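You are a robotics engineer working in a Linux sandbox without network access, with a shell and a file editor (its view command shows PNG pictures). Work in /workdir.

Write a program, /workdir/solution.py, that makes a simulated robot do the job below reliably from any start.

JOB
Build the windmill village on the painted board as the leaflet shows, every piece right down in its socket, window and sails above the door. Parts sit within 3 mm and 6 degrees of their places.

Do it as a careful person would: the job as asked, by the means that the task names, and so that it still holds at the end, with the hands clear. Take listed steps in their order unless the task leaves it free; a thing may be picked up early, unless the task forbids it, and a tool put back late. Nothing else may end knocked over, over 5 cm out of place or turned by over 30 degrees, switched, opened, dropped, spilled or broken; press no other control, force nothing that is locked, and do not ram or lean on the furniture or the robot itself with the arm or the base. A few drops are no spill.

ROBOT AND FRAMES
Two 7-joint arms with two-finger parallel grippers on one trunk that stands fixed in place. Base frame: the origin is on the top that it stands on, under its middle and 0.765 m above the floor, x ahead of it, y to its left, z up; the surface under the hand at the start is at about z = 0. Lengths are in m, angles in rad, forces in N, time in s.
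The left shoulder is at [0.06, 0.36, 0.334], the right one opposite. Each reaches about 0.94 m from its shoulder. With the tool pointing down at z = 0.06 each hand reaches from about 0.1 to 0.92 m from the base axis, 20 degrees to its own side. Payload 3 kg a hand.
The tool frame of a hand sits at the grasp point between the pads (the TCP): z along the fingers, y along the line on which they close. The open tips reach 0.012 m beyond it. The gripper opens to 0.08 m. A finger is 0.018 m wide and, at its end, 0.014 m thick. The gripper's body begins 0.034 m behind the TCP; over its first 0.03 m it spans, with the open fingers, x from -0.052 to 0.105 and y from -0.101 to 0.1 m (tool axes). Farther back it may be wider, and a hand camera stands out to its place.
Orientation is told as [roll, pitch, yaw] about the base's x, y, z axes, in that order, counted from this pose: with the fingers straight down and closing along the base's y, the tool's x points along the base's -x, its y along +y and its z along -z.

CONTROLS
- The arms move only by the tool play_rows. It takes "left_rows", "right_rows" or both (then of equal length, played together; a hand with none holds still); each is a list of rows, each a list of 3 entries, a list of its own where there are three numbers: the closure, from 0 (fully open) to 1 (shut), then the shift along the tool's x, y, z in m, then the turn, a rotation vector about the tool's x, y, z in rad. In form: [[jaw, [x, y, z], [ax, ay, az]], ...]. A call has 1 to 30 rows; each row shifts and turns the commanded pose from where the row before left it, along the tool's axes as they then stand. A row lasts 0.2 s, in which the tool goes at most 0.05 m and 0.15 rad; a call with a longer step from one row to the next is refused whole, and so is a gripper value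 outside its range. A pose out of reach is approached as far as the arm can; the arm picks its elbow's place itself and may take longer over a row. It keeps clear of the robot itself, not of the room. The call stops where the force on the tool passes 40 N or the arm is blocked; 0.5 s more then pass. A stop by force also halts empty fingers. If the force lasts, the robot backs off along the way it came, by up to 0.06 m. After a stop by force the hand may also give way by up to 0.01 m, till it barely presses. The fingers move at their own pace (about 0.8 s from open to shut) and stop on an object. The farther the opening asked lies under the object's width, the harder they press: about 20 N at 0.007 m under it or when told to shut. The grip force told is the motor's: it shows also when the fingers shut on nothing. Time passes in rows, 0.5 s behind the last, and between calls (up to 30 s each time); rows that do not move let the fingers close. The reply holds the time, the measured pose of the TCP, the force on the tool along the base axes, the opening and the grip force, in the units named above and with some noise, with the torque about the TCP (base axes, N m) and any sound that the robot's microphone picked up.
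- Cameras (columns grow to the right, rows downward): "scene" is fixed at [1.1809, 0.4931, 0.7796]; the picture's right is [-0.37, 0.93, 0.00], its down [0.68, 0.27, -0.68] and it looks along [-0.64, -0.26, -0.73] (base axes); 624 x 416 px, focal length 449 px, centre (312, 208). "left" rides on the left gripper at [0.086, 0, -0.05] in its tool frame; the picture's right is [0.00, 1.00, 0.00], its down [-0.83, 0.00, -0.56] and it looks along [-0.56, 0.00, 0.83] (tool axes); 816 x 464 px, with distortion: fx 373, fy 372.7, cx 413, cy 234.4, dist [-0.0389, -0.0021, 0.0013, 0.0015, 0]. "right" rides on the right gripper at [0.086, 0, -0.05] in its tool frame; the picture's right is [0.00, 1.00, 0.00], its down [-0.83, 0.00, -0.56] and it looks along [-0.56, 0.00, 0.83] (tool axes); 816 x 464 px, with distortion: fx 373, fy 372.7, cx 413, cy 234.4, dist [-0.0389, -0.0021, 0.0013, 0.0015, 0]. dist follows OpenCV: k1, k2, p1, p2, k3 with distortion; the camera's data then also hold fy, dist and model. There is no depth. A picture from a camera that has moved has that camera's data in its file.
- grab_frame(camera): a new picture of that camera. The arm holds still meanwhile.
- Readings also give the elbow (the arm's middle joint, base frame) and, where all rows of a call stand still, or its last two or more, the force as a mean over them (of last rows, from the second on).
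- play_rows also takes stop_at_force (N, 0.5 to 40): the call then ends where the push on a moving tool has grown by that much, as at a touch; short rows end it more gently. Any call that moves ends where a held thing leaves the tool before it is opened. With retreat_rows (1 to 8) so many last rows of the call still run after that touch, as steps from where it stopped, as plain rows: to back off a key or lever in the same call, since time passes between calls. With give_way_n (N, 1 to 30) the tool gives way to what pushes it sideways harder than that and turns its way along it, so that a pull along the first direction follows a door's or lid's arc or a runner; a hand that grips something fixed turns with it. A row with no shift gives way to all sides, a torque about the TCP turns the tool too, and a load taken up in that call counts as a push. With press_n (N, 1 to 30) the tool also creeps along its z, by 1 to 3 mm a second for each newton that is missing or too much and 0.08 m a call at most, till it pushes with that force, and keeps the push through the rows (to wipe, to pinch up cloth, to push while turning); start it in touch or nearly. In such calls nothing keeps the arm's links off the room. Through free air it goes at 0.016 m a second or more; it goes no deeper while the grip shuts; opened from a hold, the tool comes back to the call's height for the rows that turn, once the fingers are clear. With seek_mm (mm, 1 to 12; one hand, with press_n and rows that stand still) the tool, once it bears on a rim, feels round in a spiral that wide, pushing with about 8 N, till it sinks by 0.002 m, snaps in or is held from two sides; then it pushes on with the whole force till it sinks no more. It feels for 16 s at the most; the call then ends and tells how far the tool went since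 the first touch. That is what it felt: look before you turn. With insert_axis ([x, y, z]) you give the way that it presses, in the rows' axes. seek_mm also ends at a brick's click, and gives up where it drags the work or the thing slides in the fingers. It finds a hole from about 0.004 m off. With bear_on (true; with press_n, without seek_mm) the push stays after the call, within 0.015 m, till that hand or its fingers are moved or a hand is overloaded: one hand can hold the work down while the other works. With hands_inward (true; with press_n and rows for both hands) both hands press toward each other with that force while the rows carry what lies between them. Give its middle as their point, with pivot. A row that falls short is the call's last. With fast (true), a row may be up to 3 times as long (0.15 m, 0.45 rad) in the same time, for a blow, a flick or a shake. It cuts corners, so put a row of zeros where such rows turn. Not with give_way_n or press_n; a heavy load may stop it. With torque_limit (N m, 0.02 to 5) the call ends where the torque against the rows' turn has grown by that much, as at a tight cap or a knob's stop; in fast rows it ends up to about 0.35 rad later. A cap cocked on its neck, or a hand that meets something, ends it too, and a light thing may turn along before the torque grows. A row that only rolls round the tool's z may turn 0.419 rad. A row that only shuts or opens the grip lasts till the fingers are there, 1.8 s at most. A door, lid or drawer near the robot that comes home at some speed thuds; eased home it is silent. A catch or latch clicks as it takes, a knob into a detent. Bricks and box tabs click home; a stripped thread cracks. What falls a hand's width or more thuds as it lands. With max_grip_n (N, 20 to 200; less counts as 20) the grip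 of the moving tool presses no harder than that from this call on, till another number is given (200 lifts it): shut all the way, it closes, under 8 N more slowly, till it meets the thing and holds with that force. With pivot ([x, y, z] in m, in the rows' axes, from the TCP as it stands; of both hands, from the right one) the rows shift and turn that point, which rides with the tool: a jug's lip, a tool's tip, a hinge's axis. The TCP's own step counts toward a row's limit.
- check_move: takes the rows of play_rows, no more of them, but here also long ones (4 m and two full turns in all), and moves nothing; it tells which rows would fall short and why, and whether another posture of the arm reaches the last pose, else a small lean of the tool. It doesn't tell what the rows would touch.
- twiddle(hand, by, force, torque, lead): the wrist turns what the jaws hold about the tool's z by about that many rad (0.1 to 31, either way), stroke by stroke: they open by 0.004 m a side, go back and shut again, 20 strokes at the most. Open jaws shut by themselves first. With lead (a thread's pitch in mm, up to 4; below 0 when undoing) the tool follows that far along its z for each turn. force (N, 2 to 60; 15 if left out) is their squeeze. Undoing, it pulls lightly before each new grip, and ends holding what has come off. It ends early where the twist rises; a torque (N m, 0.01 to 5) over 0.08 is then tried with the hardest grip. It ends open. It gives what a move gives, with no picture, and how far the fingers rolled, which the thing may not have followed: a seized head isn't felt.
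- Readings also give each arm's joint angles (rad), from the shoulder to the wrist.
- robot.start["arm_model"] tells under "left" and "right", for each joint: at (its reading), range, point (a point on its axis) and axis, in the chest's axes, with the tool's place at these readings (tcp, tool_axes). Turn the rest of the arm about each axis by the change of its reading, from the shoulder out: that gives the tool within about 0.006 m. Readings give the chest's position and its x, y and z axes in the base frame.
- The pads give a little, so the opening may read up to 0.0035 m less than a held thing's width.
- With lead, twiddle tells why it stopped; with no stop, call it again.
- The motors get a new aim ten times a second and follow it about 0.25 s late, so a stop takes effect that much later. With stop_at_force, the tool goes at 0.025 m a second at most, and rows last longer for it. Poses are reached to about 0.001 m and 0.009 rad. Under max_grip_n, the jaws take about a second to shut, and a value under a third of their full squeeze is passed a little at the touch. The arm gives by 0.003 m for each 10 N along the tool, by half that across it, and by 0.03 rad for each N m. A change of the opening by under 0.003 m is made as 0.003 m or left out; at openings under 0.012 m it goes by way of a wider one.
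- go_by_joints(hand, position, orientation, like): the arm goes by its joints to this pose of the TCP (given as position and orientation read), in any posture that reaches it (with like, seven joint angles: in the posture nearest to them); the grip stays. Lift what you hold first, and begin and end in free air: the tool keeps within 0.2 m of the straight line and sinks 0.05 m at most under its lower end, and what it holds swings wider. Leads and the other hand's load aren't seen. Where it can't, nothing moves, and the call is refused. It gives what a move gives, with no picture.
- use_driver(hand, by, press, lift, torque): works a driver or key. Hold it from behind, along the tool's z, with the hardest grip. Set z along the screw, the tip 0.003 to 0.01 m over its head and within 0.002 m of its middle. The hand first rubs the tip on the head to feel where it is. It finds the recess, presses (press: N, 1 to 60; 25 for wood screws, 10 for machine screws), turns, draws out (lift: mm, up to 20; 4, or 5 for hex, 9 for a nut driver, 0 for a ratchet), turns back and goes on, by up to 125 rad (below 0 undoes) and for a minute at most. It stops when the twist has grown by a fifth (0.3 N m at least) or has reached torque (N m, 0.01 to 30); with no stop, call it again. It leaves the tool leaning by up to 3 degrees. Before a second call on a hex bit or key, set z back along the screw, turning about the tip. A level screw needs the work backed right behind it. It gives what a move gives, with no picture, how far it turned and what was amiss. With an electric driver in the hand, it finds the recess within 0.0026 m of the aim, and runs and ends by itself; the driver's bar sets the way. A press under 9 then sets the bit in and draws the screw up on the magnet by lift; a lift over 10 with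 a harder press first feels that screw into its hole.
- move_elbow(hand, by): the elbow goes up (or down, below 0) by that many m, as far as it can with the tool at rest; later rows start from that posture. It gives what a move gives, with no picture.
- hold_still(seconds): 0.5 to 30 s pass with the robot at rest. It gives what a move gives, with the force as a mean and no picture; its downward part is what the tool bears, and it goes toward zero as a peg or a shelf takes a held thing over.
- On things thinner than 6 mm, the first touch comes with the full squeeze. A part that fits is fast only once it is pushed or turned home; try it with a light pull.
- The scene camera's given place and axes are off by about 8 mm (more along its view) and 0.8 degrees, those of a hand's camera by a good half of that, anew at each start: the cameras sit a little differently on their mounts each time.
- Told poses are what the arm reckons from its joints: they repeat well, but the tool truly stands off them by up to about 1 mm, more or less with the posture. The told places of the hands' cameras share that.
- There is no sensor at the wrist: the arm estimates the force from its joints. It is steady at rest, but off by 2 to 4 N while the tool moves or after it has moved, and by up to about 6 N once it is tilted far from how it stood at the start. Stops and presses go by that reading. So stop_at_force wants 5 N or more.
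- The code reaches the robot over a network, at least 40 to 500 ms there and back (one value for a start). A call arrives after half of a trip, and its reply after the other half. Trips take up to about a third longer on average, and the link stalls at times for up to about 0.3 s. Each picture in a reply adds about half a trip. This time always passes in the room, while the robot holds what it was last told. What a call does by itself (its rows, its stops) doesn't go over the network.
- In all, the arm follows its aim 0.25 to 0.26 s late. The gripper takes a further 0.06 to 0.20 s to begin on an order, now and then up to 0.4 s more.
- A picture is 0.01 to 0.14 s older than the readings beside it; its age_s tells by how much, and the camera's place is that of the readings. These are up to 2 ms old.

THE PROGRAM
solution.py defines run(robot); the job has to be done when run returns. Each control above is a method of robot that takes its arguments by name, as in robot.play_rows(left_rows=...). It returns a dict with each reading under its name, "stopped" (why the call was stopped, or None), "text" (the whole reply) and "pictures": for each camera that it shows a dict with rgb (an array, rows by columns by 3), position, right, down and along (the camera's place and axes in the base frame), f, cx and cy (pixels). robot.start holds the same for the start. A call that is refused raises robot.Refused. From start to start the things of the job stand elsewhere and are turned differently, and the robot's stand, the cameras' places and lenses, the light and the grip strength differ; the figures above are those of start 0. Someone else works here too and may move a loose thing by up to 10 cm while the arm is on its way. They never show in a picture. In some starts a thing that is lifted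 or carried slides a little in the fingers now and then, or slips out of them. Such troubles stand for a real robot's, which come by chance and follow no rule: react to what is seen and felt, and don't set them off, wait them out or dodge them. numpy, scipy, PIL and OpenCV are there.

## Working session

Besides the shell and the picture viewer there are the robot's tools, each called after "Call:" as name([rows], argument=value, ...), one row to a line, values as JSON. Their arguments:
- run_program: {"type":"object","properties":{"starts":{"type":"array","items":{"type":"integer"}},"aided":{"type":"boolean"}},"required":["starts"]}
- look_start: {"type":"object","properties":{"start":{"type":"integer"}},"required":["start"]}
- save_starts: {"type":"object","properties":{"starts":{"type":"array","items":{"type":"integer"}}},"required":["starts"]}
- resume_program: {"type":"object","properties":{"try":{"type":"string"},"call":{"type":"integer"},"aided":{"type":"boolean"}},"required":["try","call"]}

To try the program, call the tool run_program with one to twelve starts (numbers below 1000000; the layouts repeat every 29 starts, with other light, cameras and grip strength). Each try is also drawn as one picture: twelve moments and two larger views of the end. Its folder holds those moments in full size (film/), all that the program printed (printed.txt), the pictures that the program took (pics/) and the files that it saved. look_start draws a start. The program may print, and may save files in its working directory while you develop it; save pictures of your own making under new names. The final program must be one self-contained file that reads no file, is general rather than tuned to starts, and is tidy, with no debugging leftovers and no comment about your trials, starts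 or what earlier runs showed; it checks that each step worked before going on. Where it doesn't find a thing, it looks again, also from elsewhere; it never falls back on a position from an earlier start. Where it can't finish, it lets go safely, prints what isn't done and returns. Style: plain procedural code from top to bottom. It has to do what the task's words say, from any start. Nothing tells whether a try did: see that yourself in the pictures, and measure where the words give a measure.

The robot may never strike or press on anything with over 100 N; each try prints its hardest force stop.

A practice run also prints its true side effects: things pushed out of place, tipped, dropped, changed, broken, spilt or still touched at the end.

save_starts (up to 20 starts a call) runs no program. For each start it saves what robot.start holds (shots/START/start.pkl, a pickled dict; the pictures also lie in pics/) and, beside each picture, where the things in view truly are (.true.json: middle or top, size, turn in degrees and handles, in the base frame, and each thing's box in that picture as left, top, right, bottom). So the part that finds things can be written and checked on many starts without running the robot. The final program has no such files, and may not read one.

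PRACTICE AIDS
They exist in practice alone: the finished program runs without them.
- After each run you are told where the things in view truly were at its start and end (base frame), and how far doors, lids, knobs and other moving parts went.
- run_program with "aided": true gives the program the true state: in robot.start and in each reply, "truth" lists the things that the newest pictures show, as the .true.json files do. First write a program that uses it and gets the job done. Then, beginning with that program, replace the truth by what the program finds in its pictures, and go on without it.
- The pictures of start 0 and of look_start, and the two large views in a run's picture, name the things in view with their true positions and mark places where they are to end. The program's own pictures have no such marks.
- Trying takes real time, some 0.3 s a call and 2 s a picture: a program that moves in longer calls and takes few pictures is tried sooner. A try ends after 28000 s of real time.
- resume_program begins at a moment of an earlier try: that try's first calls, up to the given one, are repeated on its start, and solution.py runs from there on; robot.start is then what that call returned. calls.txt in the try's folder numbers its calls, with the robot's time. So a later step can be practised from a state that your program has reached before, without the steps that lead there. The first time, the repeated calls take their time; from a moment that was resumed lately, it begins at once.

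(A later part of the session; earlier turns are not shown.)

```bash
cd /workdir; md5sum solution.py dev/final_v2.py; wc -l solution.py; ls runs | tail -12; for d in runs/050*; do echo $d; ls $d | head; grep -c "" $d/calls.txt; grep -i -c "left the tool" $d/calls.txt; cat $d/printed.txt | head -20; done
```

```text
791b81e752ef492bba97fc580bc74fb7  solution.py
791b81e752ef492bba97fc580bc74fb7  dev/final_v2.py
2474 solution.py
049_start512554
049_start657326
049_start684244
049_start788297
050_start296262
050_start399055
050_start527332
050_start617700
050_start828036
050_start88065
050_start97311
050_start974617
runs/050_start296262
calls.txt
film
film.png
pics
printed.txt
solution.py
1079
0
The village is built.
runs/050_start399055
calls.txt
film
film.png
pics
printed.txt
solution.py
1349
0
The village is built.
runs/050_start527332
calls.txt
film
film.png
pics
printed.txt
solution.py
1154
0
The village is built.
runs/050_start617700
calls.txt
film
film.png
pics
printed.txt
solution.py
1033
0
The village is built.
runs/050_start828036
calls.txt
film
film.png
pics
printed.txt
solution.py
1060
0
The village is built.
runs/050_start88065
calls.txt
film
film.png
pics
printed.txt
solution.py
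1118
0
The village is built.
runs/050_start97311
calls.txt
film
film.png
pics
printed.txt
solution.py
1035
0
The village is built.
runs/050_start974617
calls.txt
film
film.png
pics
printed.txt
solution.py
1137
0
The village is built.
```

View /workdir/runs/050_start399055/film.png

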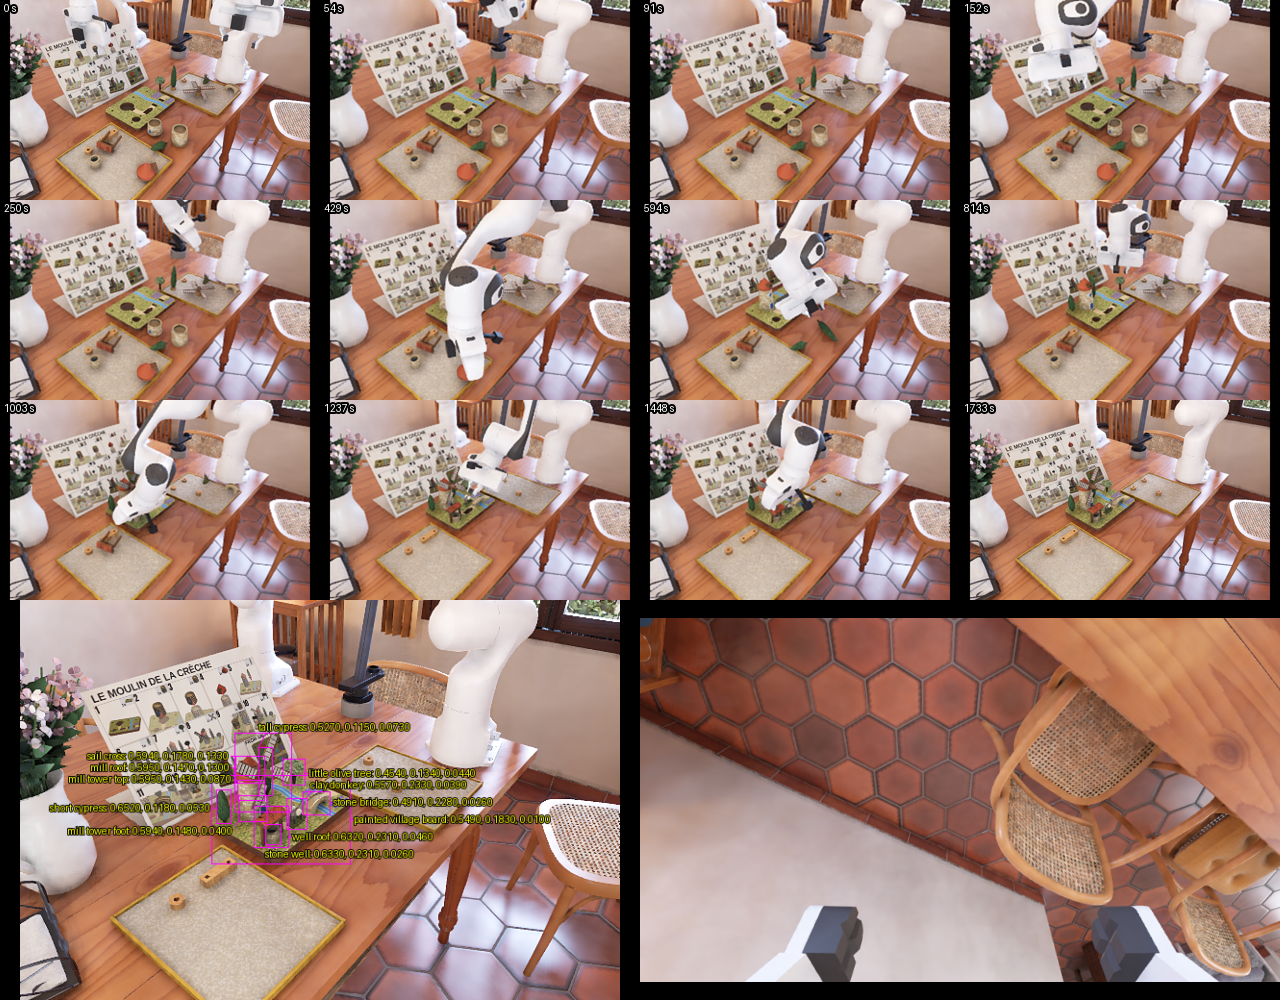

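```bash
cd /workdir; head -5 runs/050_start399055/calls.txt; tail -3 runs/050_start399055/calls.txt; cat runs/050*/calls.txt | sed -E 's/[0-9.\-]+//g' | sort | uniq -c | sort -rn | head -20; ps aux --sort=-rss | head -5; df -h /workdir | tail -1
```

```text
1 7.5 s play_rows
2 9.3 s play_rows
3 14.1 s play_rows
4 15.9 s go_by_joints
5 17.6 s go_by_joints
1347 1729.1 s go_by_joints
1348 1732.1 s go_by_joints
1349 1733.1 s go_by_joints
   2287   s play_rows
   2168   s hold_still
   2168   s grab_frame
   2163   s go_by_joints
    179   s check_move
USER       PID %CPU %MEM    VSZ   RSS TTY      STAT START   TIME COMMAND
root         1  0.6  0.3  67884 15448 ?        S<Ll Jan03   5:19 /process_api --firecracker-init --addr 0.0.0.0:2024 --max-ws-buffer-size 32768 --block-local-connections --log-vsock-port 5002 --control-vsock-port 5001 --listen-vsock-port 2024 --tcp-readiness-only --auth-required
agent    11329  0.0  0.1   7112  4232 ?        R    10:26   0:00 ps aux --sort=-rss
agent     1623  0.0  0.0   6048  3460 ?        Ss   Jan03   0:00 bash /dev/fd/3
/dev/vda        252G   17G   65G  21% /
```

Call:
run_program(starts=[520501,30724,877363,454789,5807,5820,221153,5817])

```text
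start 520501: the program ran to its end; ended at 1673 s after 1172 calls; force stops 0; side effects: none; picture: runs/051_start520501/film.png
truly, at the start (base frame, m): painted village board middle [0.549, 0.183, 0.01], turned -180.0 degrees; mill tower foot middle [0.612, 0.458, 0.03], turned -113.0 degrees; mill tower top middle [0.855, 0.404, 0.033], turned 130.0 degrees; well roof middle [0.796, 0.208, 0.026], turned 30.0 degrees; mill roof middle [0.747, 0.305, 0.034], turned -120.0 degrees; sail cross middle [0.317, 0.326, 0.03], turned 179.0 degrees; tall cypress middle [0.35, 0.208, 0.071], turned 179.0 degrees; stone well middle [0.847, 0.324, 0.024], turned 179.0 degrees; stone bridge middle [0.239, 0.43, 0.024], turned -166.0 degrees; little olive tree middle [0.245, 0.154, 0.034], turned 8.0 degrees; clay donkey middle [0.34, 0.437, 0.037], turned 164.0 degrees; short cypress middle [0.671, 0.379, 0.012], turned -152.0 degrees; windmill leaflet middle [0.519, -0.074, 0.133], turned 174.0 degrees; flower bunch middle [0.926, -0.019, 0.254], turned 90.0 degrees; village piece tray middle [0.282, 0.319, 0.014], turned 179.0 degrees; flower jug middle [0.946, -0.001, 0.101], turned 40.0 degrees
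truly, at the end (base frame, m): painted village board middle [0.549, 0.183, 0.01], turned -180.0 degrees; mill tower foot middle [0.594, 0.148, 0.04], turned -180.0 degrees; mill tower top middle [0.594, 0.143, 0.087], turned 180.0 degrees; well roof middle [0.632, 0.231, 0.046], turned 0.0 degrees; mill roof middle [0.594, 0.145, 0.13], turned -180.0 degrees; sail cross middle [0.594, 0.176, 0.133], turned 85.0 degrees; tall cypress middle [0.527, 0.115, 0.073], turned 18.0 degrees; stone well middle [0.632, 0.231, 0.026], turned 143.0 degrees; stone bridge middle [0.49, 0.228, 0.026], turned 0.0 degrees; little olive tree middle [0.454, 0.134, 0.044], turned -68.0 degrees; clay donkey middle [0.556, 0.233, 0.039], turned -180.0 degrees; short cypress middle [0.652, 0.117, 0.053], turned -56.0 degrees
The village is built.

start 30724: the program ran to its end; ended at 1689 s after 1248 calls; force stops 0; side effects: none; picture: runs/051_start30724/film.png
truly, at the start (base frame, m): painted village board middle [0.549, 0.183, 0.01], turned 180.0 degrees; mill tower foot middle [0.755, 0.406, 0.038], turned -142.0 degrees; mill tower top middle [0.86, 0.369, 0.033], turned 35.0 degrees; well roof middle [0.772, 0.221, 0.046], turned -177.0 degrees; mill roof middle [0.759, 0.307, 0.034], turned -117.0 degrees; sail cross middle [0.317, 0.326, 0.03], turned 179.0 degrees; tall cypress middle [0.35, 0.208, 0.071], turned 179.0 degrees; stone well middle [0.621, 0.334, 0.016], turned -172.0 degrees; stone bridge middle [0.239, 0.43, 0.024], turned -166.0 degrees; little olive tree middle [0.265, 0.118, 0.034], turned -139.0 degrees; clay donkey middle [0.34, 0.437, 0.037], turned 164.0 degrees; short cypress middle [0.844, 0.204, 0.02], turned 44.0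 degrees; windmill leaflet middle [0.52, -0.036, 0.133], turned 178.0 degrees; village piece tray middle [0.282, 0.319, 0.014], turned 179.0 degrees; flower bunch middle [0.926, -0.019, 0.254], turned 90.0 degrees
truly, at the end (base frame, m): painted village board middle [0.549, 0.183, 0.01], turned -180.0 degrees; mill tower foot middle [0.595, 0.148, 0.04], turned -180.0 degrees; mill tower top middle [0.595, 0.142, 0.087], turned -180.0 degrees; well roof middle [0.632, 0.231, 0.046], turned 180.0 degrees; mill roof middle [0.595, 0.145, 0.13], turned -180.0 degrees; sail cross middle [0.595, 0.177, 0.133], turned 92.0 degrees; tall cypress middle [0.527, 0.115, 0.073], turned 17.0 degrees; stone well middle [0.632, 0.231, 0.026], turned -52.0 degrees; stone bridge middle [0.491, 0.228, 0.026], turned 0.0 degrees; little olive tree middle [0.454, 0.133, 0.044], turned -161.0 degrees; clay donkey middle [0.556, 0.233, 0.039], turned 180.0 degrees; short cypress middle [0.652, 0.117, 0.053], turned 170.0 degrees
truly, parts that move: giftbox right inner wall turns from 90 (shut) to 0 (open) degrees: 0 at the start, 0 to 0 on the way, 0 at the end
The village is built.

start 877363: the program ran to its end; ended at 1302 s after 1038 calls; force stops 0; side effects: none; picture: runs/051_start877363/film.png
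truly, at the start (base frame, m): painted village board middle [0.549, 0.183, 0.01], turned -180.0 degrees; mill tower foot middle [0.668, 0.451, 0.03], turned -11.0 degrees; mill tower top middle [0.864, 0.401, 0.033], turned 129.0 degrees; well roof middle [0.653, 0.353, 0.036], turned 146.0 degrees; mill roof middle [0.776, 0.302, 0.034], turned -146.0 degrees; sail cross middle [0.246, 0.296, 0.03], turned 98.0 degrees; tall cypress middle [0.35, 0.208, 0.071], turned 179.0 degrees; stone well middle [0.857, 0.307, 0.024], turned 179.0 degrees; stone bridge middle [0.211, 0.433, 0.024], turned 99.0 degrees; little olive tree middle [0.243, 0.126, 0.034], turned -59.0 degrees; clay donkey middle [0.34, 0.437, 0.037], turned 164.0 degrees; short cypress middle [0.87, 0.258, 0.02], turned -112.0 degrees; windmill leaflet middle [0.548, -0.078, 0.133], turned 178.0 degrees; village piece tray middle [0.282, 0.319, 0.014], turned 179.0 degrees; flower bunch middle [0.926, -0.019, 0.254], turned 90.0 degrees; flower jug middle [0.946, -0.001, 0.101], turned 40.0 degrees
truly, at the end (base frame, m): painted village board middle [0.549, 0.183, 0.01], turned -180.0 degrees; mill tower foot middle [0.595, 0.148, 0.04], turned -180.0 degrees; mill tower top middle [0.595, 0.143, 0.087], turned -180.0 degrees; well roof middle [0.632, 0.231, 0.046], turned -180.0 degrees; mill roof middle [0.595, 0.146, 0.13], turned -180.0 degrees; sail cross middle [0.595, 0.177, 0.133], turned 0.0 degrees; tall cypress middle [0.527, 0.115, 0.073], turned 127.0 degrees; stone well middle [0.633, 0.231, 0.026], turned 16.0 degrees; stone bridge middle [0.492, 0.228, 0.026], turned 179.0 degrees; little olive tree middle [0.454, 0.134, 0.044], turned -50.0 degrees; clay donkey middle [0.556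, 0.233, 0.039], turned -180.0 degrees; short cypress middle [0.652, 0.117, 0.053], turned -43.0 degrees
The village is built.

start 454789: the program ran to its end; ended at 1535 s after 1252 calls; force stops 0; side effects: none; picture: runs/051_start454789/film.png
truly, at the start (base frame, m): painted village board middle [0.549, 0.183, 0.01], turned 180.0 degrees; mill tower foot middle [0.618, 0.38, 0.03], turned 22.0 degrees; mill tower top middle [0.862, 0.346, 0.033], turned 3.0 degrees; well roof middle [0.731, 0.265, 0.023], turned 92.0 degrees; mill roof middle [0.774, 0.377, 0.034], turned -156.0 degrees; sail cross middle [0.23, 0.297, 0.03], turned -27.0 degrees; tall cypress middle [0.35, 0.208, 0.071], turned 179.0 degrees; stone well middle [0.789, 0.27, 0.024], turned 68.0 degrees; stone bridge middle [0.246, 0.463, 0.02], turned -121.0 degrees; little olive tree middle [0.201, 0.117, 0.034], turned 110.0 degrees; clay donkey middle [0.34, 0.437, 0.037], turned 164.0 degrees; short cypress middle [0.864, 0.243, 0.02], turned -99.0 degrees; windmill leaflet middle [0.554, -0.057, 0.133], turned 172.0 degrees; flower bunch middle [0.926, -0.019, 0.254], turned 90.0 degrees; village piece tray middle [0.282, 0.319, 0.014], turned 179.0 degrees; flower jug middle [0.946, -0.001, 0.101], turned 40.0 degrees
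truly, at the end (base frame, m): painted village board middle [0.549, 0.183, 0.01], turned -180.0 degrees; mill tower foot middle [0.594, 0.147, 0.04], turned 180.0 degrees; mill tower top middle [0.594, 0.142, 0.087], turned -179.0 degrees; well roof middle [0.631, 0.232, 0.046], turned -180.0 degrees; mill roof middle [0.594, 0.144, 0.13], turned 180.0 degrees; sail cross middle [0.594, 0.176, 0.133], turned -86.0 degrees; tall cypress middle [0.527, 0.115, 0.073], turned 66.0 degrees; stone well middle [0.633, 0.231, 0.026], turned -4.0 degrees; stone bridge middle [0.491, 0.228, 0.026], turned 0.0 degrees; little olive tree middle [0.454, 0.133, 0.044], turned 101.0 degrees; clay donkey middle [0.557, 0.233, 0.039], turned 180.0 degrees; short cypress middle [0.652, 0.117, 0.053], turned -77.0 degrees
The village is built.

start 5807: the program ran to its end; ended at 1805 s after 1234 calls; force stops 0; side effects: none; picture: runs/051_start5807/film.png
truly, at the start (base frame, m): painted village board middle [0.592, -0.151, 0.01], turned 92.0 degrees; mill tower foot middle [0.706, -0.347, 0.038], turned 2.0 degrees; mill tower top middle [0.811, -0.417, 0.033], turned 106.0 degrees; well roof middle [0.668, -0.416, 0.039], turned 90.0 degrees; mill roof middle [0.862, -0.218, 0.026], turned -156.0 degrees; sail cross middle [0.718, 0.257, 0.022], turned 90.0 degrees; tall cypress middle [0.61, 0.05, 0.071], turned 90.0 degrees; stone well middle [0.707, -0.431, 0.024], turned -137.0 degrees; stone bridge middle [0.866, 0.166, 0.02], turned 151.0 degrees; little olive tree middle [0.533, 0.118, 0.034], turned 52.0 degrees; clay donkey middle [0.657, 0.143, 0.037], turned 140.0 degrees; short cypress middle [0.773, -0.265, 0.012], turned 67.0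 degrees; windmill leaflet middle [0.351, -0.137, 0.133], turned 87.0 degrees; flower bunch middle [0.381, -0.526, 0.254], turned 0.0 degrees; flower jug middle [0.399, -0.546, 0.101], turned -50.0 degrees; village piece tray middle [0.72, 0.12, 0.014], turned 90.0 degrees
truly, at the end (base frame, m): painted village board middle [0.592, -0.151, 0.01], turned 92.0 degrees; mill tower foot middle [0.558, -0.197, 0.04], turned 91.0 degrees; mill tower top middle [0.554, -0.197, 0.087], turned 92.0 degrees; well roof middle [0.642, -0.232, 0.046], turned 92.0 degrees; mill roof middle [0.557, -0.197, 0.13], turned 94.0 degrees; sail cross middle [0.588, -0.195, 0.133], turned 3.0 degrees; tall cypress middle [0.524, -0.131, 0.073], turned -140.0 degrees; stone well middle [0.642, -0.232, 0.026], turned -131.0 degrees; stone bridge middle [0.635, -0.092, 0.026], turned 92.0 degrees; little olive tree middle [0.539, -0.058, 0.044], turned 111.0 degrees; clay donkey middle [0.642, -0.156, 0.039], turned 92.0 degrees; short cypress middle [0.529, -0.256, 0.053], turned -145.0 degrees; flower bunch middle [0.381, -0.526, 0.254], turned 0.0 degrees; windmill leaflet middle [0.351, -0.137, 0.133], turned 87.0 degrees
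The village is built.

start 5820: the program ran to its end; ended at 1510 s after 1073 calls; force stops 0; side effects: none; picture: runs/051_start5820/film.png
truly, at the start (base frame, m): painted village board middle [0.583, -0.149, 0.01], turned 90.0 degrees; mill tower foot middle [0.813, -0.46, 0.038], turned 127.0 degrees; mill tower top middle [0.819, -0.23, 0.025], turned -60.0 degrees; well roof middle [0.625, -0.379, 0.046], turned 90.0 degrees; mill roof middle [0.712, -0.37, 0.034], turned 150.0 degrees; sail cross middle [0.69, 0.167, 0.03], turned -96.0 degrees; tall cypress middle [0.608, 0.05, 0.071], turned 89.0 degrees; stone well middle [0.715, -0.473, 0.024], turned 90.0 degrees; stone bridge middle [0.83, 0.161, 0.024], turned 104.0 degrees; little olive tree middle [0.527, 0.097, 0.034], turned 109.0 degrees; clay donkey middle [0.796, 0.053, 0.037], turned 173.0 degrees; short cypress middle [0.661, -0.446, 0.02], turned -167.0 degrees; flower bunch middle [0.381, -0.526, 0.254], turned 0.0 degrees; strawberry tartlet middle [0.435, -0.86, 0.035], turned 0.0 degrees; teapot middle [0.221, -0.84, 0.074], turned -4.0 degrees; raspberry tartlet middle [0.394, -0.895, 0.029], turned 0.0 degrees
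truly, at the end (base frame, m): painted village board middle [0.583, -0.149, 0.01], turned 90.0 degrees; mill tower foot middle [0.548, -0.194, 0.04], turned 90.0 degrees; mill tower top middle [0.543, -0.194, 0.087], turned 90.0 degrees; well roof middle [0.63, -0.232, 0.046], turned 90.0 degrees; mill roof middle [0.546, -0.194, 0.13], turned 90.0 degrees; sail cross middle [0.577, -0.194, 0.133], turned -90.0 degrees; tall cypress middle [0.515, -0.127, 0.073], turned 157.0 degrees; stone well middle [0.63, -0.232, 0.026], turned 121.0 degrees; stone bridge middle [0.628, -0.091, 0.026], turned -90.0 degrees; little olive tree middle [0.533, -0.054, 0.044], turned 89.0 degrees; clay donkey middle [0.634, -0.157, 0.039], turned 90.0 degrees; short cypress middle [0.517, -0.252, 0.053], turned -148.0 degrees; flower bunch middle [0.381, -0.526, 0.254], turned 0.0 degrees; windmill leaflet middle [0.338, -0.142, 0.133], turned 84.0 degrees
The village is built.

start 221153: the program ran to its end; ended at 2080 s after 1192 calls; force stops 0; side effects: none; picture: runs/051_start221153/film.png
truly, at the start (base frame, m): painted village board middle [0.549, 0.183, 0.01], turned -180.0 degrees; mill tower foot middle [0.615, 0.407, 0.03], turned -6.0 degrees; mill tower top middle [0.86, 0.415, 0.033], turned 130.0 degrees; well roof middle [0.773, 0.406, 0.023], turned 173.0 degrees; mill roof middle [0.737, 0.3, 0.034], turned -173.0 degrees; sail cross middle [0.317, 0.326, 0.03], turned 179.0 degrees; tall cypress middle [0.35, 0.208, 0.071], turned 179.0 degrees; stone well middle [0.844, 0.32, 0.024], turned -150.0 degrees; stone bridge middle [0.204, 0.281, 0.024], turned 25.0 degrees; little olive tree middle [0.209, 0.196, 0.042], turned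 -31.0 degrees; clay donkey middle [0.34, 0.437, 0.037], turned 164.0 degrees; short cypress middle [0.812, 0.216, 0.02], turned 139.0 degrees; windmill leaflet middle [0.525, -0.057, 0.133], turned 176.0 degrees; flower bunch middle [0.926, -0.019, 0.254], turned 90.0 degrees; flower jug middle [0.946, -0.001, 0.101], turned 40.0 degrees; village piece tray middle [0.282, 0.319, 0.014], turned 179.0 degrees
truly, at the end (base frame, m): painted village board middle [0.549, 0.183, 0.01], turned -180.0 degrees; mill tower foot middle [0.594, 0.148, 0.04], turned -180.0 degrees; mill tower top middle [0.595, 0.142, 0.087], turned -180.0 degrees; well roof middle [0.632, 0.231, 0.046], turned 0.0 degrees; mill roof middle [0.595, 0.145, 0.13], turned 180.0 degrees; sail cross middle [0.595, 0.176, 0.133], turned 93.0 degrees; tall cypress middle [0.527, 0.116, 0.073], turned 26.0 degrees; stone well middle [0.633, 0.231, 0.026], turned 82.0 degrees; stone bridge middle [0.492, 0.229, 0.026], turned -180.0 degrees; little olive tree middle [0.454, 0.133, 0.044], turned -124.0 degrees; clay donkey middle [0.556, 0.233, 0.039], turned -179.0 degrees; short cypress middle [0.653, 0.117, 0.053], turned -39.0 degrees
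The village is built.

start 5817: the program ran to its end; ended at 2271 s after 1892 calls; force stops 0; side effects: mill donkey on the floor; picture: runs/051_start5817/film.png
truly, at the start (base frame, m): painted village board middle [0.554, 0.18, 0.01], turned -180.0 degrees; mill tower foot middle [0.752, 0.395, 0.038], turned 153.0 degrees; mill tower top middle [0.854, 0.43, 0.033], turned 158.0 degrees; well roof middle [0.656, 0.405, 0.036], turned 91.0 degrees; mill roof middle [0.755, 0.269, 0.034], turned -120.0 degrees; sail cross middle [0.35, 0.332, 0.03], turned -178.0 degrees; tall cypress middle [0.366, 0.213, 0.07], turned -175.0 degrees; stone well middle [0.841, 0.324, 0.024], turned 137.0 degrees; stone bridge middle [0.22, 0.346, 0.023], turned -164.0 degrees; little olive tree middle [0.245, 0.208, 0.041], turned 106.0 degrees; clay donkey middle [0.418, 0.402, 0.019], turned 46.0 degrees; short cypress middle [0.844, 0.264, 0.02], turned 40.0 degrees; windmill leaflet middle [0.515, -0.065, 0.133], turned 177.0 degrees; village piece tray middle [0.314, 0.328, 0.014], turned 174.0 degrees; flower bunch middle [0.926, -0.019, 0.254], turned 90.0 degrees
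truly, at the end (base frame, m): painted village board middle [0.554, 0.18, 0.01], turned -180.0 degrees; mill tower foot middle [0.599, 0.145, 0.04], turned -179.0 degrees; mill tower top middle [0.6, 0.14, 0.087], turned -180.0 degrees; well roof middle [0.637, 0.229, 0.046], turned -180.0 degrees; mill roof middle [0.6, 0.143, 0.13], turned -178.0 degrees; sail cross middle [0.599, 0.175, 0.133], turned 94.0 degrees; tall cypress middle [0.532, 0.112, 0.073], turned 55.0 degrees; stone well middle [0.637, 0.229, 0.026], turned 108.0 degrees; stone bridge middle [0.495, 0.225, 0.026], turned 180.0 degrees; little olive tree middle [0.459, 0.13, 0.044], turned -123.0 degrees; short cypress middle [0.657, 0.115, 0.053], turned -40.0 degrees
Not done: donkey
```

View /workdir/runs/051_start5817/film.png

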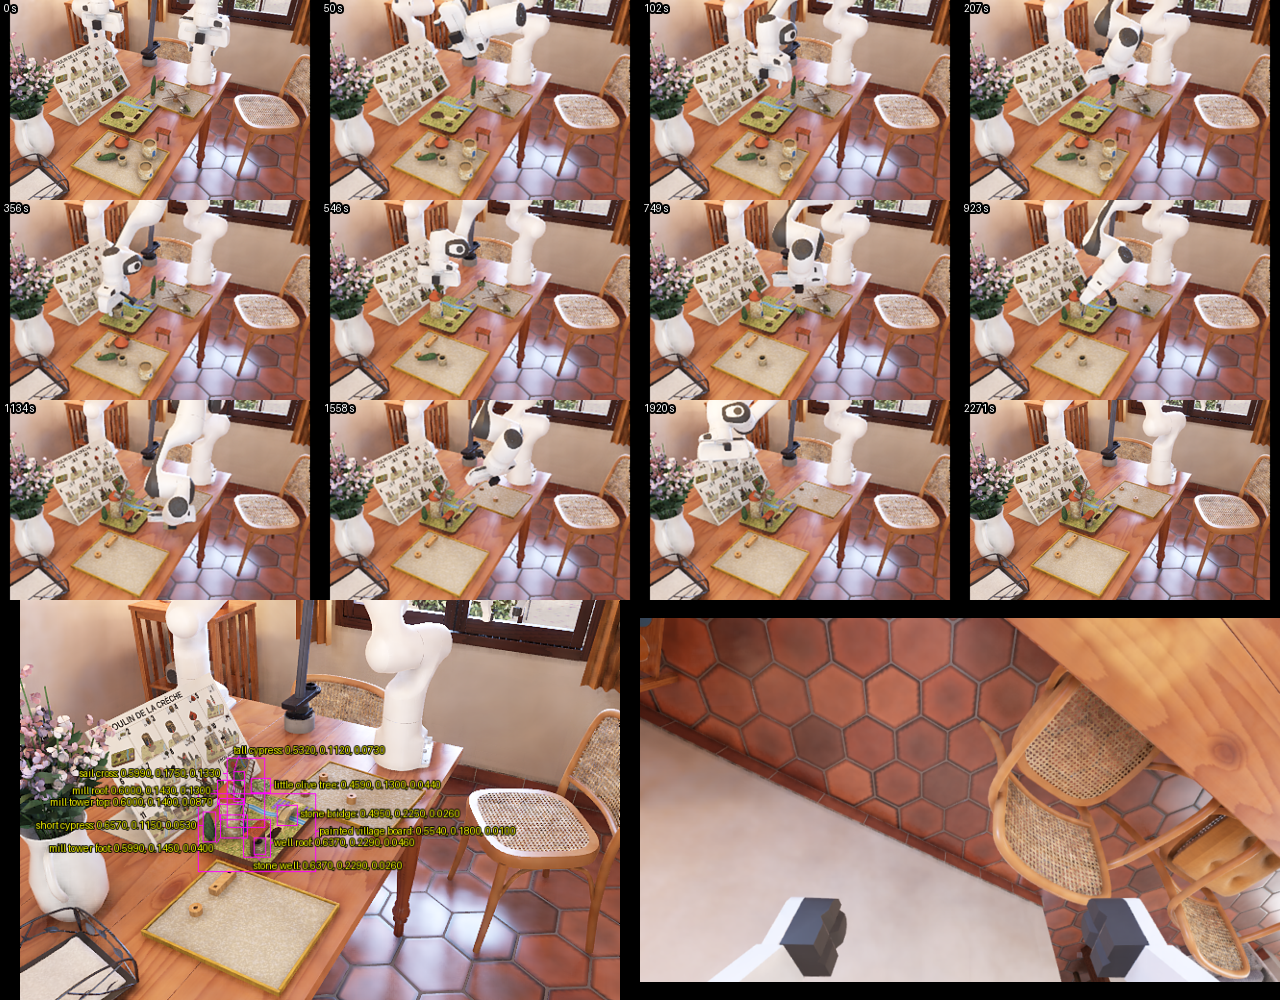

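```bash
cd /workdir; ls src dev; wc -l src/*.py; ls runs/051_start5817/pics | wc -l; ls runs | grep -E "start(17|46|75|104|133|162|191|220|249|278|307|336|365|394|423)$"
```

```text
dev:
L
cal1.py
cn.py
dbg.py
e1.py
e2.py
e3.py
e4.py
ed.py
explib.py
f1.py
final_v1.py
final_v2.py
gs.py
hooks.py
lg.py
m1.py
m2.py
m3.py
m5.py
m6.py
m7.py
o1.txt
o2.txt
off.py
ov.py
p1.py
p17.pkl
pics.py
s1.py
seen.py
src043
src045
src046
st1.py
t1.py
t10.py
t11.py
t12.py
t13.py
t14.py
t15.py
t16.py
t17.py
t18.py
t19.py
t2.py
t20.py
t21.py
t22.py
t23.py
t24.py
t3.py
t30.py
t31.py
t32.py
t33.py
t34.py
t35.py
t36.py
t37.py
t38.py
t4.py
t5.py
t50.py
t51.py
t52.py
t53.py
t54.py
t55.py
t56.py
t57.py
t58.py
t59.py
t6.py
t7.py
t8.py
t9.py
tidy.py
tr.py
wr.py
x1.py
x2.py
x3.py
x6.npy

src:
a_geom.py
b_kin.py
c_models.py
c_pieces.py
d_fit.py
e_room.py
f_move.py
g_board.py
h_stereo.py
i_find.py
j_plan.py
k_work.py
    86 src/a_geom.py
    83 src/b_kin.py
   180 src/c_models.py
   120 src/c_pieces.py
   236 src/d_fit.py
   185 src/e_room.py
   185 src/f_move.py
   176 src/g_board.py
   139 src/h_stereo.py
   256 src/i_find.py
   319 src/j_plan.py
   509 src/k_work.py
  2474 total
1070
008_start17
020_start46
025_start104
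035_start133
036_start162
037_start191
```

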